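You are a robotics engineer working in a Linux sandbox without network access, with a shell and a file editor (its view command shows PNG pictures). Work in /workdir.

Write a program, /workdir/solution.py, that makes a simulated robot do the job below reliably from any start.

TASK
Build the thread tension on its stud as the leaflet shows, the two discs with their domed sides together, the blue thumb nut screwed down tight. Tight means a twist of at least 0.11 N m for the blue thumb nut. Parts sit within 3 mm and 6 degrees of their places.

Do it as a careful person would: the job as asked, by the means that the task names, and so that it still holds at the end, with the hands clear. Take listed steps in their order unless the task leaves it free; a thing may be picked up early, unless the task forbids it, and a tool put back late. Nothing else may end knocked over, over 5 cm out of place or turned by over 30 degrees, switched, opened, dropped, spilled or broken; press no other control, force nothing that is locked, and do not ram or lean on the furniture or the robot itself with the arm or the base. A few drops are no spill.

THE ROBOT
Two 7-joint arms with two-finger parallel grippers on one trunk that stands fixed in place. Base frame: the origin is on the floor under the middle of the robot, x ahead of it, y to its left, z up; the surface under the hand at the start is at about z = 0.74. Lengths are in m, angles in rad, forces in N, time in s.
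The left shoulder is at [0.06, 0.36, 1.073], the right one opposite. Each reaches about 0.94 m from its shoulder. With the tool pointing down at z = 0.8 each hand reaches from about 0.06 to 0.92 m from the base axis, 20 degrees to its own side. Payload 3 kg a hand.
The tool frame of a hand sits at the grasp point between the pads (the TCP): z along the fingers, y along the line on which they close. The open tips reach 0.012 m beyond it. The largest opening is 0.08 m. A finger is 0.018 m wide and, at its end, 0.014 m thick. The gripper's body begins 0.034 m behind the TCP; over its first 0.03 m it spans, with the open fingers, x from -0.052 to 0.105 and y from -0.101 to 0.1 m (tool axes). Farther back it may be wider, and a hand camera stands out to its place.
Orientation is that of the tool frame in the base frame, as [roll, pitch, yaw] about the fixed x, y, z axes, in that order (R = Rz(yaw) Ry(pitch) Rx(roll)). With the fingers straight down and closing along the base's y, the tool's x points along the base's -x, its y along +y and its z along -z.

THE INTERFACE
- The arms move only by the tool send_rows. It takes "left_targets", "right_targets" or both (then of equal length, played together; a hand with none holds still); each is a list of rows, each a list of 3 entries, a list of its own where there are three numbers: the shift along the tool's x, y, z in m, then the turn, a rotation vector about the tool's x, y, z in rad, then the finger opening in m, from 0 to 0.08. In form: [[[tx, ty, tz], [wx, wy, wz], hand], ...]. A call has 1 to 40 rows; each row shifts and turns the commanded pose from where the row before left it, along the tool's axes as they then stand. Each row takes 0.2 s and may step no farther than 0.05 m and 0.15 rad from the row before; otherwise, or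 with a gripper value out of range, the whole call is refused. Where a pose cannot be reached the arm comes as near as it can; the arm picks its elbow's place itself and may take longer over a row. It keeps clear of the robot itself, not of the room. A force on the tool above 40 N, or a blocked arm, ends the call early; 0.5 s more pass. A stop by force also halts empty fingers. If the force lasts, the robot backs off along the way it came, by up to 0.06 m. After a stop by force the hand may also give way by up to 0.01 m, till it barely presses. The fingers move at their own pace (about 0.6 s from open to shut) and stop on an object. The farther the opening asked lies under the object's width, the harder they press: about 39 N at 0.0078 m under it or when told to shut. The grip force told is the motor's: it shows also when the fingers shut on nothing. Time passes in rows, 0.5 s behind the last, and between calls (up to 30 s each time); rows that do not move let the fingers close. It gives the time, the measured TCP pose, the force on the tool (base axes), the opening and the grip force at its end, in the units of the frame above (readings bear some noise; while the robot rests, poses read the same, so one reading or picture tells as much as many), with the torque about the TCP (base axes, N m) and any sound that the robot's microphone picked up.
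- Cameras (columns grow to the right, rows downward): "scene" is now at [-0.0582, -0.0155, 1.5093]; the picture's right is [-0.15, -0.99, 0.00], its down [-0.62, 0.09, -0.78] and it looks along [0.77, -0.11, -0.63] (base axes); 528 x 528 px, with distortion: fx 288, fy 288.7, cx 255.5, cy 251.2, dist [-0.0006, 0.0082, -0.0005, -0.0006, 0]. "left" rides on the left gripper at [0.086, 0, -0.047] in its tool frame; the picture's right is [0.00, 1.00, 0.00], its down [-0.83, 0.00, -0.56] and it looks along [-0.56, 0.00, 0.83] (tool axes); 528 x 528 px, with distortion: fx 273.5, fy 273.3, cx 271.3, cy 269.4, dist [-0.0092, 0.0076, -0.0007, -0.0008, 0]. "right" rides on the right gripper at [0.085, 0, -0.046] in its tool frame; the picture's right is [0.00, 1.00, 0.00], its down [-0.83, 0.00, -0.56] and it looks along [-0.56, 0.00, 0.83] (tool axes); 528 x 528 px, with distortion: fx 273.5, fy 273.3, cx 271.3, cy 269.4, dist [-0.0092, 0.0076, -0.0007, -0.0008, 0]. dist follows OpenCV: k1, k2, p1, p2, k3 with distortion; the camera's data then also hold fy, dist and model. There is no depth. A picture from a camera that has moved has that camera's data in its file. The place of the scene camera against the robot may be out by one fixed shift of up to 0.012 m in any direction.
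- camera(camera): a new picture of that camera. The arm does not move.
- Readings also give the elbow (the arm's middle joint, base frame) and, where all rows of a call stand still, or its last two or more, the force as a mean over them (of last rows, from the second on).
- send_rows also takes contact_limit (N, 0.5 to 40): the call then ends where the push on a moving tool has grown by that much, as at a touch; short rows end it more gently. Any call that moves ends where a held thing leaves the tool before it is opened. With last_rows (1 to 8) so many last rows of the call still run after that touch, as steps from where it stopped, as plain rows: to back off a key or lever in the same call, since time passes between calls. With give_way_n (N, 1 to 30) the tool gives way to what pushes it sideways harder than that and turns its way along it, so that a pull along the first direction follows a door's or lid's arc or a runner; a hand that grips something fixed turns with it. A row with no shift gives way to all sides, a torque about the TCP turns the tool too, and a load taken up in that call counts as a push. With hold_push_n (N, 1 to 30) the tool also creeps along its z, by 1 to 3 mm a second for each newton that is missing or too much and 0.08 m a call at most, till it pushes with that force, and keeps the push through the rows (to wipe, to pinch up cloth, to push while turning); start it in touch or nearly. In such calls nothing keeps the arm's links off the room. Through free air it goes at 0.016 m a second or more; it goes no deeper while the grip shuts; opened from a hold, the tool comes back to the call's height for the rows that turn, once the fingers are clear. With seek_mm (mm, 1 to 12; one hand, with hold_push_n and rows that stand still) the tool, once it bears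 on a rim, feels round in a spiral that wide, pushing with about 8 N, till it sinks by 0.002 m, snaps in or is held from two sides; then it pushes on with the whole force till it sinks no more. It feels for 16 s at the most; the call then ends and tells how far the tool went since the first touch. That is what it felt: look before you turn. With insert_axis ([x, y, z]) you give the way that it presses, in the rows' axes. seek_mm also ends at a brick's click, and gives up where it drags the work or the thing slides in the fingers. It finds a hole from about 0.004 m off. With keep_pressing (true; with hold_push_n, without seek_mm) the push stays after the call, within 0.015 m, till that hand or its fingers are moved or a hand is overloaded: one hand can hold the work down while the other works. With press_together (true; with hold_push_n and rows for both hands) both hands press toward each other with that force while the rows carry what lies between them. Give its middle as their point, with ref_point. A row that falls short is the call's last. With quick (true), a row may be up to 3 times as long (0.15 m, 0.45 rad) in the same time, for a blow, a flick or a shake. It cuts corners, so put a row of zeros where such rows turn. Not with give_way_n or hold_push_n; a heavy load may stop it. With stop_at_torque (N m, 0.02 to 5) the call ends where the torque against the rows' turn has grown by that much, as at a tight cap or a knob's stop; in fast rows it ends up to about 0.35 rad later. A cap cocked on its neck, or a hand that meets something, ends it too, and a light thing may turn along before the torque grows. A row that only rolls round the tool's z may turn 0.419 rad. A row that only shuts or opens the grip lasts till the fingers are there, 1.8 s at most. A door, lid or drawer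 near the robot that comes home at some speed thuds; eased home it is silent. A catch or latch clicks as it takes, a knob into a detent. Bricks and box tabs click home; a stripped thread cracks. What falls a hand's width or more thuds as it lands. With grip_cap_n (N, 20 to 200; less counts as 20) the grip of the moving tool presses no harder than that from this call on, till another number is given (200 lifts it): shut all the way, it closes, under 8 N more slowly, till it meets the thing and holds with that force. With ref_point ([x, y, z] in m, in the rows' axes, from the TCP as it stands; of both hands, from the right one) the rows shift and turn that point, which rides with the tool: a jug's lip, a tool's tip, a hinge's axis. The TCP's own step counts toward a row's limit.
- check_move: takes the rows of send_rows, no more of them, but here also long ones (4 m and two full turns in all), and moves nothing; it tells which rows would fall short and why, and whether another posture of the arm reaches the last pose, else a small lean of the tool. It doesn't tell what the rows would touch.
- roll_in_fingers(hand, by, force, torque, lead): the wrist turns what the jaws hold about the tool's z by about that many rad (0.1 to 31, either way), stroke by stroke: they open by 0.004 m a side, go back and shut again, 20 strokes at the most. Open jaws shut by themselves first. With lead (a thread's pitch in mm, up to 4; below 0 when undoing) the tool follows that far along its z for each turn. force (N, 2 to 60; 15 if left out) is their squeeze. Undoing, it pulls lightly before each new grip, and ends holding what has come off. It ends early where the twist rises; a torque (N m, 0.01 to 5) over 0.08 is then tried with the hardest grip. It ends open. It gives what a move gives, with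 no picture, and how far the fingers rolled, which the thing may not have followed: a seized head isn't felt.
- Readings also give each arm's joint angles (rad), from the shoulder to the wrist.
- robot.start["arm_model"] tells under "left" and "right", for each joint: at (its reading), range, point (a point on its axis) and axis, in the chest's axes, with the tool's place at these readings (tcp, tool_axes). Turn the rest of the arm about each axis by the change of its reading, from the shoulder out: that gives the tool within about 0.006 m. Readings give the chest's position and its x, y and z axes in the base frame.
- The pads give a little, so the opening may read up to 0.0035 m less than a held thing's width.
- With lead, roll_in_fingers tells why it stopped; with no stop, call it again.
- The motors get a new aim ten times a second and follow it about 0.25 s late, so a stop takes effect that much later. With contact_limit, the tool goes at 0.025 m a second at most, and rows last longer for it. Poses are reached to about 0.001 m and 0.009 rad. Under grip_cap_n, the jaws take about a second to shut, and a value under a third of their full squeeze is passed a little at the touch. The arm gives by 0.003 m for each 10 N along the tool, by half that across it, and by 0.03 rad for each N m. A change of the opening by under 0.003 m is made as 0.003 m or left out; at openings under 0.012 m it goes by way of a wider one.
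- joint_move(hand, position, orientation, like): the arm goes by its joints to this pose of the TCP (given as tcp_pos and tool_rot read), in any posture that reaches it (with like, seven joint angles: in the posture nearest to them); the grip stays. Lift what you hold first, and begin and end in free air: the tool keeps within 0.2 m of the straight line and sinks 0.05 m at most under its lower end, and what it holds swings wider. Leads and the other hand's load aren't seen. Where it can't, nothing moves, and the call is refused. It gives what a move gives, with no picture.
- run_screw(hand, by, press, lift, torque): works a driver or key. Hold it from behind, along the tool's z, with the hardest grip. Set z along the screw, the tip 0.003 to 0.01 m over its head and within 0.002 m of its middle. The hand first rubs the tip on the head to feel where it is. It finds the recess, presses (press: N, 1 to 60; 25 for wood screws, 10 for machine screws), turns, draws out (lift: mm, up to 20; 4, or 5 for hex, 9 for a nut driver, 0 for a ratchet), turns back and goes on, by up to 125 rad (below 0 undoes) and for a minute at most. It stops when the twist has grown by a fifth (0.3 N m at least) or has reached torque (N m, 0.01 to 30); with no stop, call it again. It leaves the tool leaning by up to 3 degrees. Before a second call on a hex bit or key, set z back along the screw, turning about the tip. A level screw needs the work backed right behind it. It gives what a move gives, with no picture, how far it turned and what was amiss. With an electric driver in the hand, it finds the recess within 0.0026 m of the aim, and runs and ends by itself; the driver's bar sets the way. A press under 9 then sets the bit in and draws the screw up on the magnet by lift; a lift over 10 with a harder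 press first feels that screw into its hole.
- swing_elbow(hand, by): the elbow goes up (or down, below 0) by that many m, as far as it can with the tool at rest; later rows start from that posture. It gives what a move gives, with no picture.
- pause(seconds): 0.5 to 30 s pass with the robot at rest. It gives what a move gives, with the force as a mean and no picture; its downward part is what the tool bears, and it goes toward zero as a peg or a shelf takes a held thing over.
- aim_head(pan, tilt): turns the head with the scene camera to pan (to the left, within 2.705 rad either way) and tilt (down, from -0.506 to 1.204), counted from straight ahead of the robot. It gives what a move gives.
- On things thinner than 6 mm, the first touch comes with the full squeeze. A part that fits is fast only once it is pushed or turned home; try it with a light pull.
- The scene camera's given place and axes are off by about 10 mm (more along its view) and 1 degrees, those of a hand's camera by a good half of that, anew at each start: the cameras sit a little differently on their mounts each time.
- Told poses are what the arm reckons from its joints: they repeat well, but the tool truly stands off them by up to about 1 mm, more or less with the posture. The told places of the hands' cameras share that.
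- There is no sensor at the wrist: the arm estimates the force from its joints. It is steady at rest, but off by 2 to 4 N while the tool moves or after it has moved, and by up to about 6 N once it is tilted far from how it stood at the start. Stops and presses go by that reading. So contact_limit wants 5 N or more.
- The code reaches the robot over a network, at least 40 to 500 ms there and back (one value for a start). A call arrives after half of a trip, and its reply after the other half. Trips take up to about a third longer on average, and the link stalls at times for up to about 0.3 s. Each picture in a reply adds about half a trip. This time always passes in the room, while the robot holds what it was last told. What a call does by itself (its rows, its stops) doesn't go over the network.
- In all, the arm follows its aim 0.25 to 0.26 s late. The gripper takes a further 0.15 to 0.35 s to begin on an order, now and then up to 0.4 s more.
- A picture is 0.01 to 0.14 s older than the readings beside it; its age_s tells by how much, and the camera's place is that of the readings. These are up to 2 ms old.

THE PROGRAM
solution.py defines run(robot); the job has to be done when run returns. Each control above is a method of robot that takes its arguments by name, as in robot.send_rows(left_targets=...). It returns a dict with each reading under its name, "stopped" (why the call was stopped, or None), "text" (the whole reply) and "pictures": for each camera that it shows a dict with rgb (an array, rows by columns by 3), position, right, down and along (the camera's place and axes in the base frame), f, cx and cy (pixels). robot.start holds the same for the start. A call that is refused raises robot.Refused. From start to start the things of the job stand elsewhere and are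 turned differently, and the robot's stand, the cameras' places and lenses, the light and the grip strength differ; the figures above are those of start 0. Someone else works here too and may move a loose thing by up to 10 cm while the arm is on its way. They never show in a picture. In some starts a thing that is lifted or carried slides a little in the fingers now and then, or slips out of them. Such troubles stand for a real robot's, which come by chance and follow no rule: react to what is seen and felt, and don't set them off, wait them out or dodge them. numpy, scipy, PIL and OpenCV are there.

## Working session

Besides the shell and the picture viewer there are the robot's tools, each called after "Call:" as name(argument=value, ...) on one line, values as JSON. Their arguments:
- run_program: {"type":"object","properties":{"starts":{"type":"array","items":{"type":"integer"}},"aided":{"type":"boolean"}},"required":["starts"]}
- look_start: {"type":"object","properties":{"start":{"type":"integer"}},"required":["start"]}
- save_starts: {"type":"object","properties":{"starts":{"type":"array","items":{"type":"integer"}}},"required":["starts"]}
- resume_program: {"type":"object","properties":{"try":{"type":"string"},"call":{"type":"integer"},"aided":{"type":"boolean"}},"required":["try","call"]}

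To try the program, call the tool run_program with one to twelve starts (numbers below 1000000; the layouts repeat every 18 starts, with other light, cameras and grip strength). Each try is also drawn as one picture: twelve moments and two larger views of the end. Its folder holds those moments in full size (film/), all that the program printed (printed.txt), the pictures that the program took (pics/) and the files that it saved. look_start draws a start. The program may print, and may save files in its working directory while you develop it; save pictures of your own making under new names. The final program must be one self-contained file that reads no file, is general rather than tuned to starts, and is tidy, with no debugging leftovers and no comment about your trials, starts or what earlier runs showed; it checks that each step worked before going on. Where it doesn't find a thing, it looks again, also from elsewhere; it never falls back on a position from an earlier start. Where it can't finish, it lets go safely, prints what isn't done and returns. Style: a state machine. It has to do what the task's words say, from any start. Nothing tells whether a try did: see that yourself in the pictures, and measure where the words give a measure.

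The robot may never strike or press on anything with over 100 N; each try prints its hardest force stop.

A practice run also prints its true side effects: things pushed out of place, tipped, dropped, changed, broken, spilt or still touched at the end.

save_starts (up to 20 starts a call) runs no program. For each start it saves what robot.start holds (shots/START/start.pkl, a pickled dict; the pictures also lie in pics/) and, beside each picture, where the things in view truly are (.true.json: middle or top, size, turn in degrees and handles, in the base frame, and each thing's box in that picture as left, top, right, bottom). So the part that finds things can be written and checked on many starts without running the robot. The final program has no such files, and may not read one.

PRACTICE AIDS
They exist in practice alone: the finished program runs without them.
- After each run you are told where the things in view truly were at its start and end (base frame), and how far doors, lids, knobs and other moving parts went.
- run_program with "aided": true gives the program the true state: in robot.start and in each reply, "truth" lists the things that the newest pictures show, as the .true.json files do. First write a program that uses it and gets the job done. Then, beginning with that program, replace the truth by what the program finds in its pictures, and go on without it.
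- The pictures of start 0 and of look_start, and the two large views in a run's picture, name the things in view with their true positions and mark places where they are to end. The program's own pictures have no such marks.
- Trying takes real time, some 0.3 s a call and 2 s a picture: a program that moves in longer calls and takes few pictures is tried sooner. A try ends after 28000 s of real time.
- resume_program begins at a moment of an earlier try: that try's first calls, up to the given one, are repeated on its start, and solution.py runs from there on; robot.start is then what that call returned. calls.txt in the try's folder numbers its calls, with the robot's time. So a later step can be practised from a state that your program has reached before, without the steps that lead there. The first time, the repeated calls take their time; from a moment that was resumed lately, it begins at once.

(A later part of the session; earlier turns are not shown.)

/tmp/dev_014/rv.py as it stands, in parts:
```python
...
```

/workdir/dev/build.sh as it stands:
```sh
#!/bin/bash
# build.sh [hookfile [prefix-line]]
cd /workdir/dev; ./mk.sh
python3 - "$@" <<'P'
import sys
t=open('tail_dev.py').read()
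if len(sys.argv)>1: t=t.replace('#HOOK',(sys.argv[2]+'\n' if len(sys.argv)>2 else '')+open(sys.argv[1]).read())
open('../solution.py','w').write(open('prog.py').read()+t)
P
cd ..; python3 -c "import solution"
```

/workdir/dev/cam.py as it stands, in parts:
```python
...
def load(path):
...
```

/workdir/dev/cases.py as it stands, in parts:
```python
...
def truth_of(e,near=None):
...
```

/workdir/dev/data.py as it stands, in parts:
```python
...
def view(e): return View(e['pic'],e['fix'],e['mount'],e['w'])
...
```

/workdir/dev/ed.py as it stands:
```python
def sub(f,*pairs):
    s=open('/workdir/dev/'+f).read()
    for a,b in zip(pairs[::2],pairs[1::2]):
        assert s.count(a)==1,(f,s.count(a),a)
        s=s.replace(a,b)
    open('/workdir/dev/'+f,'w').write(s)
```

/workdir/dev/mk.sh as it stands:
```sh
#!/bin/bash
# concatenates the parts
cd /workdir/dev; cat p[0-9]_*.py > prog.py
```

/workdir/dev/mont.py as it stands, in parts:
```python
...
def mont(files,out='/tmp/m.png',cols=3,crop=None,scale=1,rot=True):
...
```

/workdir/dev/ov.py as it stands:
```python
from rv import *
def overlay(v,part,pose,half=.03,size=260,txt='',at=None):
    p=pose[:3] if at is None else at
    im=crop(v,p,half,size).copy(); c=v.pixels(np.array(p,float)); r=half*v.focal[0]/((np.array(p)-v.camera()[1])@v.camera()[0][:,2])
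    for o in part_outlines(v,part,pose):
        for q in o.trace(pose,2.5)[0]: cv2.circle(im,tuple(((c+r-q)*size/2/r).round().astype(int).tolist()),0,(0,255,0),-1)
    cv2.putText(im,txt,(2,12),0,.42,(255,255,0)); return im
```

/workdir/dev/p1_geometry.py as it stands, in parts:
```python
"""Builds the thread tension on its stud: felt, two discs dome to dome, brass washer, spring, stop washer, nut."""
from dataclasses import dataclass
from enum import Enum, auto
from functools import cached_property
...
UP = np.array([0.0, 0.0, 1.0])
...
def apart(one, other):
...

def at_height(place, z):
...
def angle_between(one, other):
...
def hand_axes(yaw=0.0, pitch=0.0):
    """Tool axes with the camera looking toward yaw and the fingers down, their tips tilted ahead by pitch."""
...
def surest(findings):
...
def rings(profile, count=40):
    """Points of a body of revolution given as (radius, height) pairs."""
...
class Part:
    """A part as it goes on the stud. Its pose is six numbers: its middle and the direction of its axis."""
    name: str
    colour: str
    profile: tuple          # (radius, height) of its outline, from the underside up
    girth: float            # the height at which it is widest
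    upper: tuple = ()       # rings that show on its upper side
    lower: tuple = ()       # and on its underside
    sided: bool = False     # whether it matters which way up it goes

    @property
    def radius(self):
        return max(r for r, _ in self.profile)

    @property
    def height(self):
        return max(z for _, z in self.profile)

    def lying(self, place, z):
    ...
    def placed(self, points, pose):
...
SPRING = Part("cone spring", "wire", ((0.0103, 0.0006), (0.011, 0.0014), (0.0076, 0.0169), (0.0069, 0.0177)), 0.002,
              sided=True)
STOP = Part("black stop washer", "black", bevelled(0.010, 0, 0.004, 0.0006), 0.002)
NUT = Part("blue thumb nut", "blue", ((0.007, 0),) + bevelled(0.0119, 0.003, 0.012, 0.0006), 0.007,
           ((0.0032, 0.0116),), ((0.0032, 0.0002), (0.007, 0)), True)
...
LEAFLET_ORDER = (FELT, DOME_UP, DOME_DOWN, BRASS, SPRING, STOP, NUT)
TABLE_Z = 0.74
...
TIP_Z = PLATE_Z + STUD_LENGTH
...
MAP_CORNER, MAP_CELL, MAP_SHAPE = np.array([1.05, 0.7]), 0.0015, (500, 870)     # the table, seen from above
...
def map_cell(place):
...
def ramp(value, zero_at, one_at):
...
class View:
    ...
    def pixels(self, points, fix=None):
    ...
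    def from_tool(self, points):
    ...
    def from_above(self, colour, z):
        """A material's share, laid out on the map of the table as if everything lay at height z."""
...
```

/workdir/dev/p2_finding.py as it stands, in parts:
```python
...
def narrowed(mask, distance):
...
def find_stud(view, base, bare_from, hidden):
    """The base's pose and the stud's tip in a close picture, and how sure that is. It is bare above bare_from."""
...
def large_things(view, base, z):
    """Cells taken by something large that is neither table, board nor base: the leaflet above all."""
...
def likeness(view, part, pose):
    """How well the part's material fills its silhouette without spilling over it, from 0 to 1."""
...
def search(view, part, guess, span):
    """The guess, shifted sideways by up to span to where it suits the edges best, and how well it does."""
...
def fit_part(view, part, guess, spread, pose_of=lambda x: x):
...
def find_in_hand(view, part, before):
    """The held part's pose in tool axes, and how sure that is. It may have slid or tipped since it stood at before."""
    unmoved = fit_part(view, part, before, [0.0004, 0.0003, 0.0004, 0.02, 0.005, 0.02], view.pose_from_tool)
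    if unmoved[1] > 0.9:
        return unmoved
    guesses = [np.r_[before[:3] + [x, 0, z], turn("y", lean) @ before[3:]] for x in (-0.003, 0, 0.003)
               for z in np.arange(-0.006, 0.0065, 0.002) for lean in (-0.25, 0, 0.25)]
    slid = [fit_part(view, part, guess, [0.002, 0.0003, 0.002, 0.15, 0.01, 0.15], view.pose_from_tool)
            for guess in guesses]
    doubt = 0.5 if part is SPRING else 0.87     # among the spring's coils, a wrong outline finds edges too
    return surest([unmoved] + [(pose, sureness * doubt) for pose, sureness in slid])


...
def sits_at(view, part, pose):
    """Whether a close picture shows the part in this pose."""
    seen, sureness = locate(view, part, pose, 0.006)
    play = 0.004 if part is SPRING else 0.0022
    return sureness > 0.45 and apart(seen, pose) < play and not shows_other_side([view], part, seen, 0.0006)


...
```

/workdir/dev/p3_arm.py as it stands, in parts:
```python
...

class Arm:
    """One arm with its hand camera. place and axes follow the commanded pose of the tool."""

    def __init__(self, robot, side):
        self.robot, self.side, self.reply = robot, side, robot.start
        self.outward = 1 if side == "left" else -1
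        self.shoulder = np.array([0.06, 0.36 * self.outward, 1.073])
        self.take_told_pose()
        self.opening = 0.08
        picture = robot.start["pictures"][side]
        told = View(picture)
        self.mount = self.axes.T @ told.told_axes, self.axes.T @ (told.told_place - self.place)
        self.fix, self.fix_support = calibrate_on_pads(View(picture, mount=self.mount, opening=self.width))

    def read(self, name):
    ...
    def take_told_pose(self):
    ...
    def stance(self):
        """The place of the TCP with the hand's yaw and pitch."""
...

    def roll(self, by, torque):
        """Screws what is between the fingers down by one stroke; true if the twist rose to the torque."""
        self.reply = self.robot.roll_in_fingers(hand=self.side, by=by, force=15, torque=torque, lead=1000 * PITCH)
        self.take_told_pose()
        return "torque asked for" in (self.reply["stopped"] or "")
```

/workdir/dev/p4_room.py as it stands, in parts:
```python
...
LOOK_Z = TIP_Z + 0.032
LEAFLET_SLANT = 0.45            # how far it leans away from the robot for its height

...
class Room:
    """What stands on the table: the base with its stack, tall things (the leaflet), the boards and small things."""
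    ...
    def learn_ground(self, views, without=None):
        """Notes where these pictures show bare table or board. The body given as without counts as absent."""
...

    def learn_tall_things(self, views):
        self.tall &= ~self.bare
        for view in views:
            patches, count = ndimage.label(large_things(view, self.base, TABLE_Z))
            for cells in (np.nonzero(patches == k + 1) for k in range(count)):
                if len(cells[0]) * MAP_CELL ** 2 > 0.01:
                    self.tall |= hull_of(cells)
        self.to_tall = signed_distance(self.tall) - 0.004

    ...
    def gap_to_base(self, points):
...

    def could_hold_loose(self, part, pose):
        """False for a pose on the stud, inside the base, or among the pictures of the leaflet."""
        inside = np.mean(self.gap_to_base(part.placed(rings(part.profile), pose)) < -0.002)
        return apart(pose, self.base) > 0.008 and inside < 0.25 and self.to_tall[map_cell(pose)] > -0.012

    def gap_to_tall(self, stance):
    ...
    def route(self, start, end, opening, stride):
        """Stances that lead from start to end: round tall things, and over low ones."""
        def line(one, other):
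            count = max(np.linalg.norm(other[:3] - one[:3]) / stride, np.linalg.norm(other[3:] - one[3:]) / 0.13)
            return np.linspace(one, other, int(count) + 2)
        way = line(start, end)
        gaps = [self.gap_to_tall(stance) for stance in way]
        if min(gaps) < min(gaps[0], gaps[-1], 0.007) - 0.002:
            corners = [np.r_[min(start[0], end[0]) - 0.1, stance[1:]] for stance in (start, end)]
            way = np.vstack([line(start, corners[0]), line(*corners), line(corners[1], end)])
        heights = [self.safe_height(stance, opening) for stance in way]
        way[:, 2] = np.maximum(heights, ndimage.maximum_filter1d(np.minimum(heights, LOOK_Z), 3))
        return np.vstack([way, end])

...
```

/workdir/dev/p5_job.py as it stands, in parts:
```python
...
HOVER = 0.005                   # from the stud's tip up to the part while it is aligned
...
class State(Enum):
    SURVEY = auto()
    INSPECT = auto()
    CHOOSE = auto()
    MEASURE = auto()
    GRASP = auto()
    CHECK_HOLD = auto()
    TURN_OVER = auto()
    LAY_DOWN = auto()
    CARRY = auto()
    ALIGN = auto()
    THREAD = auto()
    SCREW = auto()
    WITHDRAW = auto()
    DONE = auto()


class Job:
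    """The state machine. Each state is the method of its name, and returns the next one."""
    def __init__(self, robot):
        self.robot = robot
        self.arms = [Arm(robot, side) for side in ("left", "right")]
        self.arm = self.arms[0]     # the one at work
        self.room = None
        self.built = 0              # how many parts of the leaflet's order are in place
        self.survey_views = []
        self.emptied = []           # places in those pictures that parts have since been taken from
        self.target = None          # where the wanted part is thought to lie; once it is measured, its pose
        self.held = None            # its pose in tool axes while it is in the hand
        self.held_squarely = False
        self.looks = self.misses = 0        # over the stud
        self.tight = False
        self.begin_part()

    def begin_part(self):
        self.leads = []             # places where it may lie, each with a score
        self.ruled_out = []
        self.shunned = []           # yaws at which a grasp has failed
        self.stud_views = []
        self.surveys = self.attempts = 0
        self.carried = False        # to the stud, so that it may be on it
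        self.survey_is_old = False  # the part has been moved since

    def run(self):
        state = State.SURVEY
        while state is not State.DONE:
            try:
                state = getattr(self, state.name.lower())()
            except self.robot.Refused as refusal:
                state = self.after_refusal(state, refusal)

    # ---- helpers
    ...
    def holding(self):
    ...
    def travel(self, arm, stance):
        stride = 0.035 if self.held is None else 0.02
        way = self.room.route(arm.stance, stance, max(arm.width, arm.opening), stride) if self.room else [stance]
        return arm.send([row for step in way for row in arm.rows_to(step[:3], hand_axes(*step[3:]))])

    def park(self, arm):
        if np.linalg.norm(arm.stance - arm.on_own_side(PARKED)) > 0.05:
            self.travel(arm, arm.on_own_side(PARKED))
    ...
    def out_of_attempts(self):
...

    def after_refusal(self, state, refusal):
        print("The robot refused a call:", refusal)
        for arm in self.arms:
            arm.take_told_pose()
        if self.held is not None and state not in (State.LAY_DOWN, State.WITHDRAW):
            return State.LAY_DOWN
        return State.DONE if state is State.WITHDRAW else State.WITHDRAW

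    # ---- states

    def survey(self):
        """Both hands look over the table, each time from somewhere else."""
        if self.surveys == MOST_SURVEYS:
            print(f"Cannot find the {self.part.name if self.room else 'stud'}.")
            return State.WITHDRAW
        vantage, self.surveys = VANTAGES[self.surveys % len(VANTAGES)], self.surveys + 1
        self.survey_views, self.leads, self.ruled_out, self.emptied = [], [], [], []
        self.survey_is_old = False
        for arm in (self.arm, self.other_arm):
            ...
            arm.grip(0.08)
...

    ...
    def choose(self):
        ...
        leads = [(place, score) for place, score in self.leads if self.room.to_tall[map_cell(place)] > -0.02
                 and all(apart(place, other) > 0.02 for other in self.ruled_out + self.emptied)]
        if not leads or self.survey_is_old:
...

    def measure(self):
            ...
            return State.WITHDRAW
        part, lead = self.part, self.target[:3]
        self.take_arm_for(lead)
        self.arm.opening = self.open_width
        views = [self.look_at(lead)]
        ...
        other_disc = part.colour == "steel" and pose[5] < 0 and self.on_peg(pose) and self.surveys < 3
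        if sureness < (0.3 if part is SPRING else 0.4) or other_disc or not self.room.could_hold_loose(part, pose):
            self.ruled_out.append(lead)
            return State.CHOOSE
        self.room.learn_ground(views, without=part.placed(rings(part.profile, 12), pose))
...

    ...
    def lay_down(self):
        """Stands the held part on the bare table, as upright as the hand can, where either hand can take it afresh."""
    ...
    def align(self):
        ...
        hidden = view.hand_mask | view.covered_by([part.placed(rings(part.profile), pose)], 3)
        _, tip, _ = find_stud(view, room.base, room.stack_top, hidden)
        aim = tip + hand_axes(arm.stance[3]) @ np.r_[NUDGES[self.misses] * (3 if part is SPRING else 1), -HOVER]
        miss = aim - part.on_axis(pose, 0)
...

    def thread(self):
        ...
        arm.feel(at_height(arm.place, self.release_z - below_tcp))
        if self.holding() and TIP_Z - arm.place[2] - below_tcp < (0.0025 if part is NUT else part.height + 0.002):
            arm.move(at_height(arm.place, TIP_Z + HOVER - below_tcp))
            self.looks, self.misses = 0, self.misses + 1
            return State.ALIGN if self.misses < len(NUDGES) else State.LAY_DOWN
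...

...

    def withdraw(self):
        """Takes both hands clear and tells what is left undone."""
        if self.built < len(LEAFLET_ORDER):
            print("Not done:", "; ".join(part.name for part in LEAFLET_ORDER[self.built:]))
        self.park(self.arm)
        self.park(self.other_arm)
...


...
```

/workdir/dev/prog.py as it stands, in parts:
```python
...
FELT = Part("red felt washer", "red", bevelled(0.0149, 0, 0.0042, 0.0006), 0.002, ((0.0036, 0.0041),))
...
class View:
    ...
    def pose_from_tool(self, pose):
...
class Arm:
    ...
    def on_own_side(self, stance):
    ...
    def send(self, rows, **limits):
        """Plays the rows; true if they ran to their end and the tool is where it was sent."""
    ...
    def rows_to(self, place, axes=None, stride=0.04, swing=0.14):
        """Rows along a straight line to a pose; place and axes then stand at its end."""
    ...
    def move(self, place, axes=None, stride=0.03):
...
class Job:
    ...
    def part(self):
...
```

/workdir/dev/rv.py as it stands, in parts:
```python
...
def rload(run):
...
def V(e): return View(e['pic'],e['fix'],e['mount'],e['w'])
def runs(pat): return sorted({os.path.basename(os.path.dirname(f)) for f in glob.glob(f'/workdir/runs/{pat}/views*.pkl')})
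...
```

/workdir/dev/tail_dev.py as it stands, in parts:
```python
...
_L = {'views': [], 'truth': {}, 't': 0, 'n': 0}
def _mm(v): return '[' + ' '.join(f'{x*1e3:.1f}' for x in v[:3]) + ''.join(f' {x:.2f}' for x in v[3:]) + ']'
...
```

```bash
cd /workdir/dev; cat > t_slide.py <<'P'
from cases import *
for r in [r for p in sys.argv[1:] for r in runs(p)]:
    L=[e for f in sorted(glob.glob(f'/workdir/runs/{r}/views*.pkl')) for e in pickle.load(open(f,'rb'))]
    prev=None
    for i,e in enumerate(L):
        if e['state'] not in('GRASP','CHECK_HOLD','ALIGN') or e['built']>6: prev=None; continue
        e['pic']['rgb']=np.zeros((528,528,3),np.uint8); v=V(e); c,t=truth_of(e)
        if c is None: continue
        rel=np.r_[(c-v.tcp)@v.tool_axes*1e3,t]
        if prev is not None and e['state']!='GRASP' and (np.linalg.norm((rel-prev)[[0,2]])>1.9 or abs(rel[3]-prev[3])>5) and np.linalg.norm(rel[:3])<25:
            print(r,i,e['state'],e['built'],prev.round(1),rel.round(1),'est',None if L[i+1]['held'] is None else (L[i+1]['held']*[1e3,1e3,1e3,1,1,1]).round(1))
        prev=rel
P
python3 t_slide.py '01[0-9]_*' '024_*' 2>&1 | tail -40
```

```text
018_start11 30 CHECK_HOLD 2 [0.6 1.3 7.6 0. ] [-1.2  0.   6.7  0. ] est [-0.3 -0.1  6.2  0.  -0.  -1. ]
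018_start11 52 ALIGN 4 [ 5.6 -0.4 -7.5  3. ] [ 6.2 -0.  -6.6  9. ] est [-3.2  0.  -3.   0.1 -0.  -1. ]
018_start11 54 ALIGN 4 [ 6.1 -0.1 -7.2  9. ] [ 5.8 -0.3 -7.6 15. ] est [-2.   0.  -3.6  0.2 -0.  -1. ]
018_start11 55 ALIGN 4 [ 5.8 -0.3 -7.6 15. ] [11.1  0.2 -6.  22. ] est [-2.1 -0.   2.2  0.5 -0.  -0.9]
018_start11 56 ALIGN 4 [11.1  0.2 -6.  22. ] [11.5 -0.1 -5.7  8. ] est [-2.  -0.   2.2  0.5 -0.  -0.9]
018_start11 68 CHECK_HOLD 4 [-0.7 -0.8  3.3  0. ] [2.1 0.2 3.2 0. ] est [ 2.2 -0.1  3.1  0.   0.  -1. ]
018_start12 22 CHECK_HOLD 2 [-2.  -0.4  7.1  0. ] [-4.6 -0.3  7.1  0. ] est None
018_start12 63 CHECK_HOLD 4 [ 1.1 -0.3 -0.8  0. ] [ 3.2 -0.7 -1.3  1. ] est [-1.8 -0.2  0.7 -0.  -0.  -1. ]
018_start9 29 CHECK_HOLD 1 [ 1.2 -0.7  5.6  0. ] [-0.8  0.   5.6  0. ] est [-0.1  0.   4.5  0.  -0.  -1. ]
018_start9 80 ALIGN 4 [ 1.6  0.5 -1.9  1. ] [ 1.2 -0.4 -1.5 11. ] est [ 1.4 -0.  -1.8 -0.   0.  -1. ]
018_start9 81 ALIGN 4 [ 1.2 -0.4 -1.5 11. ] [ 1.6 -0.6 -1.7  3. ] est [ 1.3 -0.1 -1.7 -0.1  0.  -1. ]
018_start9 96 ALIGN 6 [ 0.1 -0.4  7.1  0. ] [ 0.2  0.3 10.1  0. ] est [-1.5 -0.1 10.9  0.  -0.  -1. ]
019_start54 106 CHECK_HOLD 4 [ 1.  -0.8  3.9  0. ] [3.6 0.2 3.9 0. ] est [ 3.7 -0.   2.7  0.   0.  -1. ]
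019_start55 74 ALIGN 4 [ -2.5  -1.1   2.7 104. ] [ -2.8  -2.3   2.3 112. ] est [-6.1  0.6  4.  -0.2  0.  -1. ]
019_start55 76 ALIGN 4 [ -2.6  -2.    2.5 112. ] [ -2.3  -1.5   2.3 100. ] est [-6.4  0.1  2.3  0.1 -0.  -1. ]
019_start55 88 CHECK_HOLD 4 [  1.6  -1.8   3.  104. ] [ 0.5 -0.2  1.7 91. ] est [-4.5 -0.   3.6 -0.5 -0.  -0.8]
019_start55 98 CHECK_HOLD 4 [-0.1  0.4  2.9  0. ] [ 2.5 -0.4  2.9  0. ] est [-0.  -0.1  4.4 -0.   0.  -1. ]
019_start56 6 CHECK_HOLD 0 [1.2 1.1 5.  0. ] [ 4.8 -1.1  5.3  0. ] est [ 3.5  0.1  4.6  0.  -0.  -1. ]
019_start56 53 CHECK_HOLD 3 [ 0.6 -0.2  6.5  0. ] [3.6 0.  7.  0. ] est None
019_start56 67 CHECK_HOLD 4 [-0.2 -0.4 -0.9  0. ] [ 2.3 -0.  -0.1  1. ] est None
019_start57 6 CHECK_HOLD 0 [0.2 0.  3.5 0. ] [ 4.3 -0.3  3.1  0. ] est [ 3.1 -0.   3.4  0.  -0.  -1. ]
019_start57 68 CHECK_HOLD 3 [-1.7 -1.7 10.3  0. ] [ 0.7 -0.2 10.6  0. ] est [ 0.1  0.  10.6  0.   0.  -1. ]
019_start57 78 CHECK_HOLD 4 [-0.2 -0.4 -1.1  0. ] [ 2.5 -0.5 -1.3  1. ] est None
019_start57 85 CHECK_HOLD 4 [-2.1  0.5  3.3  0. ] [ 1.6 -0.5  2.9  1. ] est None
019_start58 25 CHECK_HOLD 1 [  4.7   2.2  10.9 180. ] [  1.5   0.4  10.7 180. ] est None
019_start59 27 CHECK_HOLD 1 [ 1.1 -1.1  5.2  0. ] [-0.8 -0.3  5.1  0. ] est None
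019_start59 36 CHECK_HOLD 1 [  2.7  -2.5  10.5 180. ] [  0.1  -0.8   9.1 178. ] est None
019_start59 52 CHECK_HOLD 2 [ 3.4 -1.2  8.1  0. ] [-0.7 -0.2  8.3  0. ] est None
019_start59 59 CHECK_HOLD 2 [ 2.9 -0.3 10.4  0. ] [-0.3  0.3 10.6  0. ] est [-0.  -0.   9.4 -0.   0.  -1. ]
019_start60 6 CHECK_HOLD 0 [-0.3 -0.7  4.8  0. ] [ 3.1 -0.1  5.5  0. ] est [-0.1  0.1  5.8 -0.1  0.  -1. ]
019_start60 88 ALIGN 2 [-0.  -0.4 10.1  0. ] [ 0.1  0.3 12.1  1. ] est [-0.1  0.1 12.1 -0.  -0.  -1. ]
019_start60 94 CHECK_HOLD 3 [ 0.8 -0.9  4.1  0. ] [6.3 0.3 4.5 0. ] est [-0.3 -0.   5.5 -0.1  0.  -1. ]
019_start60 147 CHECK_HOLD 4 [-1.4 -0.6  3.5  0. ] [1.3 0.5 3.5 0. ] est None
019_start60 154 CHECK_HOLD 4 [  4.6   1.2   3.6 104. ] [  6.8   1.5   3.4 104. ] est [-0.7  0.2  5.4  0.2  0.  -1. ]
019_start60 155 ALIGN 4 [  6.8   1.5   3.4 104. ] [ 7.  2.  3. 91.] est None
024_start63 32 CHECK_HOLD 2 [1.4 1.5 7.7 0. ] [-0.4  1.   8.9  0. ] est None
024_start64 43 CHECK_HOLD 2 [0.9 0.3 7.  0. ] [-0.2  0.7  9.7  1. ] est None
024_start65 6 CHECK_HOLD 0 [0.9 0.7 6.8 0. ] [-1.  -0.5  6.5  0. ] est [-0.3 -0.3  6.2 -0.  -0.  -1. ]
024_start66 54 CHECK_HOLD 5 [-1.2 -0.1  6.6  0. ] [1.  0.2 6.3 0. ] est [ 0.3  0.   7.2  0.  -0.  -1. ]
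024_start68 68 CHECK_HOLD 5 [-1.8  0.1  6.5  0. ] [0.4 1.  6.1 0. ] est [-0.1  0.1  6.2 -0.   0.  -1. ]
```

```bash
cd /workdir/dev; cat t_h.py; cat > /tmp/v.py <<'P'
import sys; sys.path.insert(0,'/workdir/dev')
from ov import *
L=rload('024_start64'); ims=[]
for k in (10,11,12,13):
    v=V(L[k]); 
    for b in (np.r_[-.0001,-.0001,.0097,0,0,-1],np.r_[.0017,-.0002,.0084,-.03,0,-1]):
        p,s=fit_part(v,FELT,b,[0.0004, 0.0003, 0.0004, 0.02, 0.005, 0.02], v.pose_from_tool)
        print(k,p*[1e3,1e3,1e3,1,1,1],s,likeness(v,FELT,v.pose_from_tool(p)))
        if k in(11,12): ims.append(overlay(v,FELT,v.pose_from_tool(p),.024,330))
cv2.imwrite('/tmp/m.png',np.hstack(ims)[...,::-1])
P
OMP_NUM_THREADS=1 python3 /tmp/v.py
```

```text
from cases import *
def one(r):
    L=rload(r); out=[]
    for i,e in enumerate(L):
        if e['state'] not in('GRASP','CHECK_HOLD','ALIGN') or (e['state']=='ALIGN' and L[i-2]['state']=='ALIGN'): continue
        part=LEAFLET_ORDER[e['built']]; v=V(e); c,t=truth_of(e); n=f"{r[1:3]}_{r[9:]}.v{i}"
        if c is None or np.linalg.norm(c-v.tcp)>.025: continue
        if e['state']=='GRASP':
            if t%180: continue
            g=settled(part,np.r_[e['target'][:2],c[2],UP*(1 if t==0 else -1)]); p,s=locate(v,part,g,.004)
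            out.append(('final',e['built'],n,s,(p[:3]-c)@v.tool_axes*1e3,0,overlay(v,part,p,.025,150,n))); out.append(('meas',e['built'],n,1,(g[:3]-c)@v.tool_axes*1e3,0,None))
        else:
            h,s=find_in_hand(v,part,e['held']); p=v.pose_from_tool(h); lean=np.degrees(angle_between(p[3:],UP)); lean=lean if part.sided else min(lean,180-lean)
            out.append(('hand',e['built'],n,s,(p[:3]-c)@v.tool_axes*1e3,lean-t,overlay(v,part,p,.025,150,n)))
    return out
if __name__=='__main__':
    R=over(one,sys.argv[1:] or ['018_*','019_*'])
    for k in('meas','final','hand'):
        for b in range(7):
            T=[r for r in R if r[:2]==(k,b)]; E=np.array([r[4] for r in T])
            print(k,b,len(T),'s',np.percentile([r[3] for r in T],[0,10,50]).round(2),'mean',np.median(E,0).round(1),'p90',np.percentile(abs(E),90,axis=0).round(1))
    B=[r for r in R if r[0]!='meas' and (abs(r[4]).max()>2.8 or abs(r[5])>8 or r[3]<.45)]
    print(' | '.join(f"{r[2]} {r[0]}{r[1]} s{r[3]:.2f} {r[4].round(0)} {r[5]:.0f}" for r in B)); mont([r[6] for r in B][:50],cols=10,rot=False)
10 [-0.11  -0.128  9.685 -0.004  0.    -1.   ] 0.8452092177077016 1.0
10 [ 1.617 -0.278  8.393 -0.026  0.001 -1.   ] 0.8823529411764706 1.0
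11 [-0.159 -0.117  9.751 -0.004 -0.001 -1.   ] 0.8221507352941176 1.0
11 [ 1.607 -0.187  8.42  -0.027 -0.001 -1.   ] 0.8660216718266254 1.0
12 [-0.11  -0.142  9.737 -0.002 -0.002 -1.   ] 0.7844669117647058 1.0
12 [ 1.656 -0.238  8.396 -0.026 -0.001 -1.   ] 0.8796439628482973 1.0
13 [-0.092 -0.143  9.721 -0.002 -0.003 -1.   ] 0.7237719830200121 1.0
13 [ 1.663 -0.305  8.402 -0.025 -0.002 -1.   ] 0.7890625 1.0
```

View /tmp/m.png

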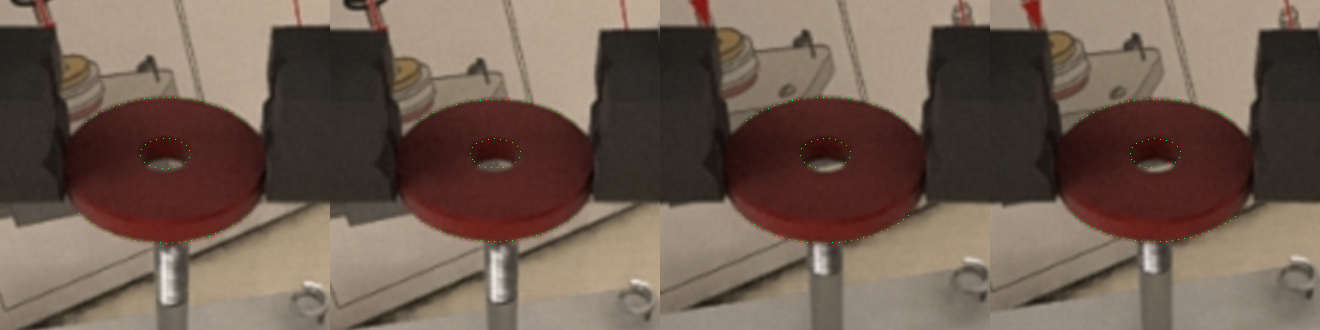

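```bash
cd /workdir/dev; python3 - <<'P'
from ed import sub
sub('p1_geometry.py',
'''    sided: bool = False     # whether it matters which way up it goes
''','''    sided: bool = False     # whether it matters which way up it goes
    sure: float = 0.42      # the least sureness at which it counts as seen
''',
"              sided=True)","              sided=True, sure=0.3)")
sub('p2_finding.py',
'''    slid = [fit_part(view, part, guess, [0.002, 0.0003, 0.002, 0.15, 0.01, 0.15], view.pose_from_tool)
            for guess in guesses]
    doubt = 0.5 if part is SPRING else 0.87     # among the spring's coils, a wrong outline finds edges too
    return surest([unmoved] + [(pose, sureness * doubt) for pose, sureness in slid])
''','''    slid, sureness = surest(fit_part(view, part, guess, [0.002, 0.0003, 0.002, 0.15, 0.01, 0.15], view.pose_from_tool)
                            for guess in guesses)
    shift = apart(*(view.pixels(view.from_tool(pose[:3])) for pose in (slid, unmoved[0])))
    if shift < 1.5 and angle_between(slid[3:], unmoved[0][3:]) < 0.08:      # one picture tells little of depth
        return unmoved
    doubt = 0.5 if part is SPRING else 0.87     # among the spring's coils, a wrong outline finds edges too
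    return surest([unmoved, (slid, sureness * doubt)])
''',
'''    play = 0.004 if part is SPRING else 0.0022
    return sureness > 0.45 and''','''    play = 0.004 if part is SPRING else 0.002
    return sureness > part.sure and''')
sub('p3_arm.py',
'''class Arm:
''','''class Blocked(Exception):
    """A hand has stopped far from where it was sent."""


class Arm:
''',
'''        self.opening = 0.08
        picture''','''        self.opening, self.first_posture = 0.08, self.read("joint angles").tolist()
        picture''',
'''    def roll(self, by, torque):''','''    def unwind(self):
        """Takes the posture nearest to the first one, with the tool where it is."""
        self.reply = self.robot.joint_move(hand=self.side, position=self.read("tcp_pos").tolist(),
                                           orientation=self.read("tool_rot").tolist(), like=self.first_posture)
        self.take_told_pose()

    def roll(self, by, torque):''')
sub('p4_room.py',
'''    def could_hold_loose(self, part, pose):
        """False for a pose on the stud, inside the base, or among the pictures of the leaflet."""
        inside = np.mean(self.gap_to_base(part.placed(rings(part.profile), pose)) < -0.002)
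        return apart(pose, self.base) > 0.008 and inside < 0.25 and self.to_tall[map_cell(pose)] > -0.012
''','''    def could_hold_loose(self, part, pose):
        """From 1 for a pose in the open to 0 for one on the stud, inside the base, or among the leaflet's pictures."""
        inside = np.mean(self.gap_to_base(part.placed(rings(part.profile), pose)) < -0.002)
        return (apart(pose, self.base) > 0.008 and inside < 0.25) * ramp(self.to_tall[map_cell(pose)], -0.02, 0.015)
''',
'''LEAFLET_SLANT =''','''NEAREST_X = 0.38                # nearer to the trunk, the elbow cannot bend enough
LEAFLET_SLANT =''',
"np.r_[min(start[0], end[0]) - 0.1, stance[1:]]","np.r_[max(NEAREST_X, min(start[0], end[0]) - 0.1), stance[1:]]")
P
cat > /tmp/v.py <<'P'
import sys; sys.path.insert(0,'/workdir/dev')
from ov import *
ims=[]
for r in runs('024_*'):
    L=rload(r); vs=[V(L[0]),V(L[1])]
    room=Room(L[2]['base']); room.learn_ground(vs); room.learn_tall_things(vs)
    im=np.zeros(MAP_SHAPE+(3,),np.float32); n=0
    for v in vs:
        s=v.from_above('seen',TABLE_Z)[...,None]; im+=cv2.remap(v.rgb,v.map_pixels[TABLE_Z],None,cv2.INTER_LINEAR)*s; n=n+s
    im=(im/np.maximum(n,1e-3)).astype(np.uint8); e=room.tall&~narrowed(room.tall,.005); im[e]=(255,0,0)
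    cv2.putText(im,r,(5,30),0,1,(255,255,0),2); ims.append(cv2.resize(im,None,fx=.37,fy=.37,interpolation=cv2.INTER_AREA))
mont(ims,cols=4,rot=False)
P
./mk.sh; OMP_NUM_THREADS=1 python3 /tmp/v.py
```

```text
(no output)
```

View /tmp/m.png

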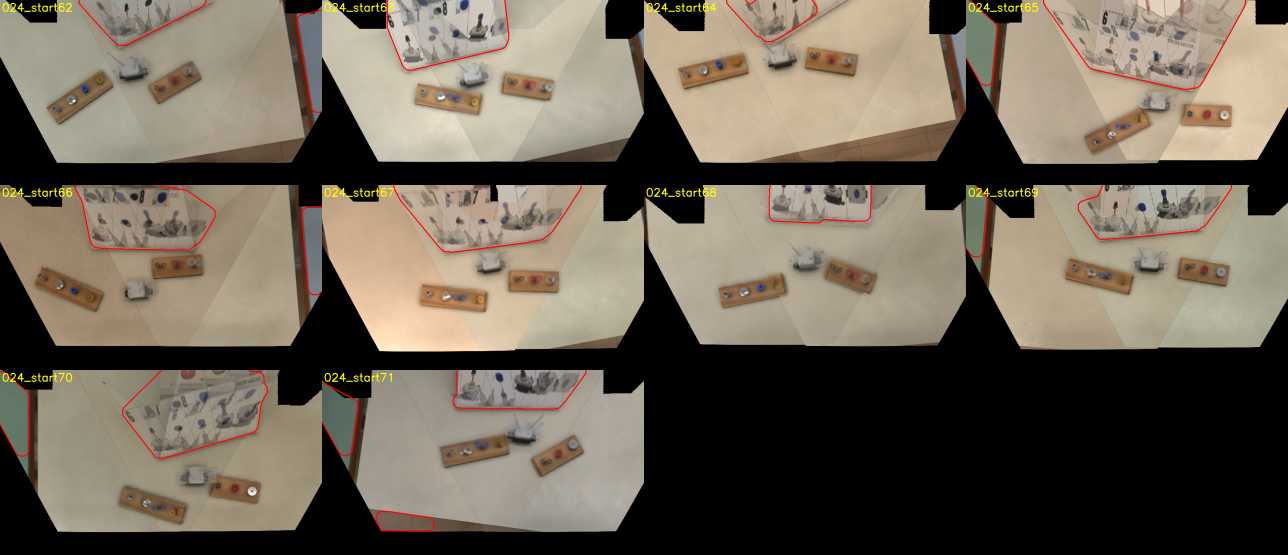

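```bash
cd /workdir/dev; python3 - <<'P'
from ed import sub
sub('p4_room.py',
'''    def learn_tall_things(self, views):
        self.tall &= ~self.bare
        for view in views:
            patches, count = ndimage.label(large_things(view, self.base, TABLE_Z))
''','''    def learn_tall_things(self, views):
        """Notes the large things that have bare table before them, which the floor has not."""
        self.tall &= ~self.bare
        behind_table = np.logical_or.accumulate(narrowed(self.bare, 0.012)[::-1])[::-1]
        for view in views:
            patches, count = ndimage.label(large_things(view, self.base, TABLE_Z) & behind_table)
''')
sub('p1_geometry.py','from dataclasses import dataclass\n','from contextlib import suppress\nfrom dataclasses import dataclass\n')
sub('p5_job.py',
'''    SCREW = auto()
''','''    SCREW = auto()
    RECOVER = auto()
''',
'''            except self.robot.Refused as refusal:
                state = self.after_refusal(state, refusal)
''','''            except (Blocked, self.robot.Refused) as trouble:
                print("A move has failed:", trouble)
                state = {State.RECOVER: State.WITHDRAW, State.WITHDRAW: State.DONE}.get(state, State.RECOVER)
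''',
'''        return arm.send([row for step in way for row in arm.rows_to(step[:3], hand_axes(*step[3:]))])
''','''        arm.send([row for step in way for row in arm.rows_to(step[:3], hand_axes(*step[3:]))])
        if np.linalg.norm(arm.place - stance[:3]) > 0.03 and (self.held is None or self.holding()):
            raise Blocked(f"the {arm.side} hand has stopped short")
''',
'''    def after_refusal(self, state, refusal):
        print("The robot refused a call:", refusal)
        for arm in self.arms:
            arm.take_told_pose()
        if self.held is not None and state not in (State.LAY_DOWN, State.WITHDRAW):
            return State.LAY_DOWN
        return State.DONE if state is State.WITHDRAW else State.WITHDRAW

''','',
'''        self.looks = self.misses = 0        # over the stud
''','''        self.tip = None             # of the stud, as the hand over it has measured it
        self.looks = self.misses = 0
''',
'''        self.ruled_out = []
''','''        self.looked_at = []
''',
"self.survey_views, self.leads, self.ruled_out, self.emptied","self.survey_views, self.leads, self.looked_at, self.emptied",
"for other in self.ruled_out + self.emptied","for other in self.looked_at + self.emptied",
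'''        part, lead = self.part, self.target[:3]
''','''        part, lead = self.part, self.target[:3]
        self.looked_at.append(lead)
''',
'''        if sureness < (0.3 if part is SPRING else 0.4) or other_disc or not self.room.could_hold_loose(part, pose):
            self.ruled_out.append(lead)
''','''        if sureness * self.room.could_hold_loose(part, pose) < part.sure or other_disc:
''',
'''        _, tip, _ = find_stud(view, room.base, room.stack_top, hidden)
        aim = tip + hand''','''        _, self.tip, _ = find_stud(view, room.base, room.stack_top, hidden)
        aim = self.tip + hand''',
'''        if self.holding() and TIP_Z - arm.place[2] - below_tcp < (0.0025 if part is NUT else part.height + 0.002):
            arm.move(at_height(arm.place, TIP_Z + HOVER - below_tcp))
''','''        depth = self.tip[2] - arm.place[2] - below_tcp
        if self.holding() and depth < (0.0022 if part is NUT else part.height + 0.002):
            arm.move(arm.place + UP * (depth + HOVER))
''',
'''    def withdraw(self):
        """Takes both hands clear and tells what is left undone."""
        if self.built < len(LEAFLET_ORDER):
            print("Not done:", "; ".join(part.name for part in LEAFLET_ORDER[self.built:]))
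''','''    def recover(self):
        """After a move has failed, takes both arms back and into their first posture."""
        for arm in (self.arm, self.other_arm):
            arm.take_told_pose()
            with suppress(Blocked):
                self.park(arm)
            if arm.place[2] > LOOK_Z + 0.05:
                arm.unwind()
        if self.out_of_attempts():
            return State.WITHDRAW
        return State.LAY_DOWN if self.held is not None else State.INSPECT if self.room else State.SURVEY

    def withdraw(self):
        """Takes both hands clear and tells what is left undone."""
        if self.built < len(LEAFLET_ORDER):
            print("Not done:", "; ".join(part.name for part in LEAFLET_ORDER[self.built:]))
        if self.held is not None:
            self.lay_down()
''')
P
./mk.sh; cd ..; python3 - <<'P'
import re,glob
# nut depth at touch vs. measured tip
for f in sorted(glob.glob('runs/01[89]*/log.txt')+glob.glob('runs/024*/log.txt')):
    out=[];b=0;st=''
    for l in open(f):
        m=re.match(r'([A-Z_]+) t\S+ #(\d+) built(\d)',l)
        if m: st,b=m[1],int(m[3])
        if 'find_stud' in l: tip=float(re.findall(r'\[([^\]]+)\]',l)[1].split()[2])
        if 'find_in_hand' in l: hz=float(re.findall(r'\[([^\]]+)\]',l)[0].split()[2])
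        if st=='THREAD' and 'STOP' in l:
            z=float(re.search(r'z=\[[^,]+,[^,]+, ([^\]]+)\]',l)[1])*1e3
            out.append(f'{b}:{tip-(z-hz-[2.1,2.2,2.2,2,8.85,2,6][b]):.1f}')
    print(f.split('/')[1],' '.join(out))
P
```

```text
018_start10 6:3.7
018_start11 0:0.4 0:12.4 3:0.3 4:4.2 4:12.1 6:3.5
018_start12 0:0.4 1:12.8 5:0.4 5:1.1 6:3.7
018_start9 0:-1.6 0:-0.2 0:-1.8 0:-1.2 0:0.1 2:12.0 6:4.1
019_start54 6:3.3
019_start55 4:-2.2 4:-2.0
019_start56 2:12.5
019_start57 
019_start58 1:13.1 3:13.0 6:3.5
019_start59 0:0.2 3:13.0
019_start60 0:0.7 0:1.1 0:1.7 0:1.7 0:1.4 0:1.5 0:1.2 0:1.5 0:1.3 3:0.7 3:1.0 3:0.8 3:1.7 3:1.1 3:2.3 3:2.1 3:2.7 3:2.6 6:3.1
019_start61 
024_start62 6:3.4 6:3.4 6:3.1 6:3.5 6:3.2 6:3.4 6:0.9 6:1.6 6:0.6 6:3.5 6:3.5 6:3.0 6:3.3 6:3.4 6:3.7
024_start63 0:12.7 6:3.2
024_start64 0:-1.6 0:-1.3 0:-1.9 0:-1.1 0:-0.9 1:8.8 3:13.1 6:3.6
024_start65 0:12.4 3:12.8 6:2.7
024_start66 6:3.4
024_start67 1:12.1 6:3.5
024_start68 0:0.8 3:13.9 6:3.8
024_start69 6:3.3
024_start70 0:13.0 6:3.7
024_start71 
```

```bash
cd /workdir/dev; python3 - <<'P'
from ed import sub
sub('p5_job.py','(0.0022 if part is NUT','(0.0024 if part is NUT')
P
cat > hook_block.py <<'P'
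_travel = Job.travel
def travel(s, arm, stance):
    done = _L.setdefault('blocked', []); key = (_L['state'], s.built)
    if key in done or arm is not s.arm or key not in (('MEASURE', 1), ('CARRY', 3), ('GRASP', 5), ('SCREW', 6)): return _travel(s, arm, stance)
    done.append(key); print('    STAGED', key)
    if key[0] == 'GRASP': arm.send([[[1, 0, 0], [0, 0, 0], 0.04]])
    _travel(s, arm, arm.on_own_side((0.38, 0.4, 0.97, 0, 0)))
    _travel(s, arm, arm.on_own_side((0.2, 0.25, 0.95, 0, 0)))
Job.travel = travel
_unwind = Arm.unwind
def unwind(s):
    a = s.read('joint angles'); _unwind(s); print('    unwind', a, s.read('joint angles'), _mm(s.stance))
Arm.unwind = unwind
P
./build.sh hook_block.py
```

```text
(no output)
```

Call:
run_program(starts=[71,62,68], aided=true)

```text
start 71: the program ran to its end; ended at 749 s after 330 calls; force stops 0; side effects: none; picture: runs/025_start71/film.png
truly, at the start (base frame, m): red felt washer middle [0.7, -0.254, 0.764], turned -61.0 degrees; tension disc middle [0.714, 0.112, 0.764], turned -78.0 degrees; tension disc middle [0.732, -0.312, 0.764], turned -61.0 degrees; brass release washer middle [0.741, -0.018, 0.764], turned -78.0 degrees; cone spring middle [0.701, 0.176, 0.771], turned -78.0 degrees; black stop washer middle [0.668, -0.196, 0.764], turned -61.0 degrees; blue thumb nut middle [0.727, 0.047, 0.768], turned -78.0 degrees; short peg board middle [0.7, -0.254, 0.753], turned -61.0 degrees; long peg board middle [0.721, 0.079, 0.753], turned -78.0 degrees
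truly, at the end (base frame, m): red felt washer middle [0.78, -0.11, 0.78], turned -61.0 degrees; tension disc middle [0.78, -0.11, 0.784], turned -76.0 degrees; tension disc middle [0.78, -0.11, 0.789], turned -82.0 degrees; brass release washer middle [0.78, -0.11, 0.793], turned -33.0 degrees; cone spring middle [0.779, -0.11, 0.804], turned -75.0 degrees; black stop washer middle [0.78, -0.11, 0.814], turned -62.0 degrees; blue thumb nut middle [0.78, -0.11, 0.822], turned -92.0 degrees
 built 7 SURV3 MEAS20 GRAS11 LAY_3 TURN0 THRE7 SCRE2

start 62: the program ran to its end; ended at 653 s after 309 calls; force stops 0; side effects: none; picture: runs/025_start62/film.png
truly, at the start (base frame, m): red felt washer middle [0.71, -0.009, 0.764], turned -60.0 degrees; tension disc middle [0.636, 0.397, 0.764], turned -55.0 degrees; tension disc middle [0.743, -0.066, 0.764], turned -60.0 degrees; brass release washer middle [0.711, 0.289, 0.764], turned -55.0 degrees; cone spring middle [0.599, 0.452, 0.771], turned -55.0 degrees; black stop washer middle [0.677, 0.048, 0.764], turned -60.0 degrees; blue thumb nut middle [0.674, 0.343, 0.768], turned -55.0 degrees; short peg board middle [0.71, -0.009, 0.753], turned -60.0 degrees; long peg board middle [0.655, 0.37, 0.753], turned -55.0 degrees
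truly, at the end (base frame, m): red felt washer middle [0.749, 0.158, 0.78], turned -60.0 degrees; tension disc middle [0.75, 0.159, 0.784], turned -56.0 degrees; tension disc middle [0.75, 0.158, 0.789], turned -19.0 degrees; brass release washer middle [0.75, 0.158, 0.793], turned -45.0 degrees; cone spring middle [0.749, 0.159, 0.804], turned -55.0 degrees; black stop washer middle [0.749, 0.158, 0.814], turned -61.0 degrees; blue thumb nut middle [0.75, 0.158, 0.822], turned -65.0 degrees; long peg board middle [0.655, 0.37, 0.753], turned -55.0 degrees
The tension disc, dome down has left the fingers; looking for it. built 7 SURV4 MEAS13 GRAS10 LAY_2 TURN0 THRE8 SCRE2

start 68: the program ran to its end; ended at 734 s after 353 calls; force stops 0; side effects: none; picture: runs/025_start68/film.png
truly, at the start (base frame, m): red felt washer middle [0.679, -0.135, 0.764], turned -110.0 degrees; tension disc middle [0.614, 0.293, 0.764], turned -78.0 degrees; tension disc middle [0.656, -0.196, 0.764], turned -110.0 degrees; brass release washer middle [0.642, 0.163, 0.764], turned -78.0 degrees; cone spring middle [0.601, 0.357, 0.771], turned -78.0 degrees; black stop washer middle [0.702, -0.073, 0.764], turned -110.0 degrees; blue thumb nut middle [0.628, 0.228, 0.768], turned -78.0 degrees; long peg board middle [0.621, 0.26, 0.753], turned -78.0 degrees; short peg board middle [0.679, -0.135, 0.753], turned -110.0 degrees
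truly, at the end (base frame, m): tension disc middle [0.733, 0.042, 0.784], turned -79.0 degrees; tension disc middle [0.733, 0.042, 0.789], turned -105.0 degrees; brass release washer middle [0.733, 0.042, 0.793], turned -33.0 degrees; cone spring middle [0.733, 0.042, 0.804], turned -134.0 degrees; black stop washer middle [0.733, 0.042, 0.814], turned -117.0 degrees; blue thumb nut middle [0.733, 0.042, 0.822], turned -90.0 degrees; long peg board middle [0.62, 0.26, 0.753], turned -78.0 degrees
The tension disc, dome down has not come up with the hand.
The brass release washer has left the fingers; looking for it.
The cone spring has left the fingers; looking for it. built 7 SURV4 MEAS17 GRAS13 LAY_2 TURN0 THRE7 SCRE2
```

```bash
cd /workdir; python3 dev/seq.py 025; grep -h -E "unwind|A move|SHORT" runs/025_start71/log.txt | cut -c1-200 | head -16; python3 dev/show.py 025_start68 70 110 | cut -c1-520
```

```text
62  [0#0]S0imghctti [1#39]m*RECimS51imghcti [2#78]mghL90S92imghcti [3#126]mghc*RECL141mghcti [5#190]mg*RECimS203imghcti [6#230]mghctiW*RECiWi [7#307].
68  [1#35]m*RECimghcti [2#62]mghmghcti [3#99]mghc*RECL115mghcS131imghcti [4#159]mghcS171imghL191mghcti [5#218]mg*RECimmmS239imghcti [6#273]mghctiW*RECiWi [7#351].
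71  [1#28]m*RECimmmmS53imghL73mghcti [3#125]mghc*RECL141mghcti [4#163]mghL174mghcti [5#202]mg*RECimmmmS227imghcti [6#257]mghctiW*RECiWi [7#328].
    SHORT left [200.0 250.0 950.0] [299.9 333.6 961.1 -0.00 0.00] [ 1.019 -1.536 -1.079  3.035 -1.08   1.587  0.925]
A move has failed: the left hand has stopped short
    unwind [ 0.913 -1.393 -1.138  2.7   -1.107  1.587  0.513] [ 0.408 -0.752 -0.789  2.775 -0.602  1.035  0.108] [380.0 479.8 999.6 -0.00 0.00]
    unwind [-0.234 -0.565 -0.126  2.806 -0.087  0.897 -0.286] [ 0.361 -0.73  -0.737  2.78  -0.555  1.023  0.082] [379.1 -477.8 1001.3 0.00 -0.00]
    SHORT right [200.0 -250.0 950.0] [298.3 -331.3 961.8 0.01 -0.00] [ 1.035 -1.555 -1.082  3.035 -1.082  1.606  0.934]
A move has failed: the right hand has stopped short
    unwind [ 0.925 -1.419 -1.141  2.695 -1.117  1.613  0.52 ] [ 0.356 -0.717 -0.744  2.777 -0.548  1.016  0.063] [379.3 -480.8 999.4 0.00 -0.00]
    unwind [ 0.517 -0.841 -0.888  2.766 -0.703  1.105  0.192] [ 0.405 -0.756 -0.787  2.777 -0.6    1.038  0.108] [378.7 479.6 1000.0 -0.00 0.00]
A move has failed: row 1 steps farther than a row can; nothing moved
    unwind [ 0.464 -0.791 -0.84   2.766 -0.649  1.068  0.145] [ 0.361 -0.723 -0.744  2.777 -0.555  1.016  0.072] [379.7 -480.3 1000.2 0.00 -0.00]
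    unwind [ 0.496 -0.813 -0.876  2.765 -0.677  1.084  0.169] [ 0.419 -0.757 -0.805  2.772 -0.604  1.04   0.11 ] [379.6 480.7 999.2 0.00 -0.00]
    SHORT right [200.0 -250.0 950.0] [300.3 -333.8 960.3 0.00 0.00] [ 1.018 -1.545 -1.089  3.035 -1.087  1.588  0.92 ]
A move has failed: the right hand has stopped short
    unwind [ 0.916 -1.395 -1.138  2.697 -1.107  1.592  0.513] [ 0.358 -0.717 -0.742  2.777 -0.548  1.012  0.07 ] [380.4 -480.3 999.8 -0.00 -0.00]
    unwind [ 0.4   -0.745 -0.784  2.773 -0.586  1.031  0.098] [ 0.412 -0.749 -0.792  2.772 -0.593  1.037  0.106] [380.3 480.0 999.4 0.00 -0.00]

CHECK_HOLD #73 | The tension disc,dome down has not come up with the hand.
MEASURE #74 | view24 #76 right [656.5 -197.3 858.3 0 -0] w.0444 T[([.733,.042,.784],0),([.655,-.196,.764],180)] | sight [657 -196 764].97 | view25 #78 right [656.7 -197.3 858.2 -.91 -.01] w.0444 T[([.733,.042,.784],0),([.655,-.196,.764],180)] | hole_rise -1.2 | hole_rise -1.6 | measure [656.2 -197.1 764.2 0 0 1.00] .87
GRASP #78 | grasp [656.2 -197.1 771.3 0 0] | view26 #81 right [656.4 -197.0 771.3 0 -0] w.0444 T[([.733,.042,.784],0),([.655,-.196,.764],180)] | locate [655.3 -196.5 765.6 0 0 1.00] .89
CHECK_HOLD #84 | view27 #85 right [655.0 -196.4 799.7 0 -0] w.0322 T[([.733,.042,.784],0),([.655,-.196,.793],180)] | hand [.1 .1 5.9 0 -.01 -1.00] .95 | hole_rise .1
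CARRY #85 | place [731.3 40.3 809.1 0 -0]
ALIGN #86 | view28 #87 right [731.3 39.7 846.3 0 0] w.0322 T[([.733,.042,.784],0),([.731,.04,.839],179)] | hand [.0 .1 5.9 0 -.01 -1.00] .90 | stud [733.7 41.8 826.7] .96
ALIGN #88 | view29 #89 right [733.6 42.3 839.9 0 0] w.0322 T[([.733,.042,.784],0),([.734,.042,.833],179)] | hand [-.0 .1 5.9 0 -.01 -1.00] .86 | stud [733.5 41.7 826.4] .95
ALIGN #90 | view30 #91 right [733.1 41.3 839.5 0 -.01] w.0322 T[([.733,.042,.784],0),([.733,.041,.832],180)] | hand [-.1 .1 5.9 0 -.01 -1.00] .87 | stud [733.9 41.6 826.9] .95
ALIGN #92 | view31 #93 right [734.0 41.2 840.3 0 0] w.0322 T[([.733,.042,.784],0),([.734,.041,.833],179)] | hand [-.1 .1 5.9 0 -.01 -1.00] .84 | stud [733.8 41.5 826.6] .95
ALIGN #94 | view32 #95 right [734.0 41.3 839.3 0 0] w.0322 T[([.733,.042,.784],0),([.734,.042,.832],179)] | hand [-.2 .1 6.0 0 -.01 -1.00] .87 | stud [733.8 41.5 826.8] .94
THREAD #95
INSPECT #97 | view33 #99 right [730.6 40.8 858.0 0 -0] w.0453 T[([.733,.042,.784],0),([.733,.042,.789],180)] | stud [733.7 41.6 826.8] .96 | locate [733.5 41.7 789.8 0 0 1.00] .61 | hole_rise -.1 | The tension disc,dome down is in place. | sight [635 161 764].98 | sight [648 149 764].23
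MEASURE #99 | view34 #102 left [634.1 161.0 856.6 0 -0] w.0382 T[([.642,.163,.764],0)] | sight [640 161 764].99 | view35 #104 left [641.4 161.8 858.2 -1.05 0] w.0382 T[([.642,.163,.764],0)] | measure [641.2 161.4 764.0 0 0 1.00] .77
GRASP #104 | grasp [641.2 161.4 770.0 -.65 0] | view36 #107 left [641.4 161.7 769.8 -.65 -0] w.0382 T[([.642,.163,.764],0)] | locate [641.4 162.1 764.0 0 0 1.00] .85
CHECK_HOLD #109 | view37 #110 left [641.3 161.5 799.8 -.65 -0] w.0255 T[([.641,.163,.794],0)] | hand [.1 -.1 5.7 0 0 -1.00] .91
CARRY #110 | place [733.7 41.5 808.7 0 0] | STAGED ('CARRY',3) | SHORT left [200.0 250.0 950.0] [298.1 331.0 960.9 0 -0] [ 1.04  -1.56  -1.091  3.032 -1.087  1.611  .942] | A move has failed: the left hand has stopped short
```

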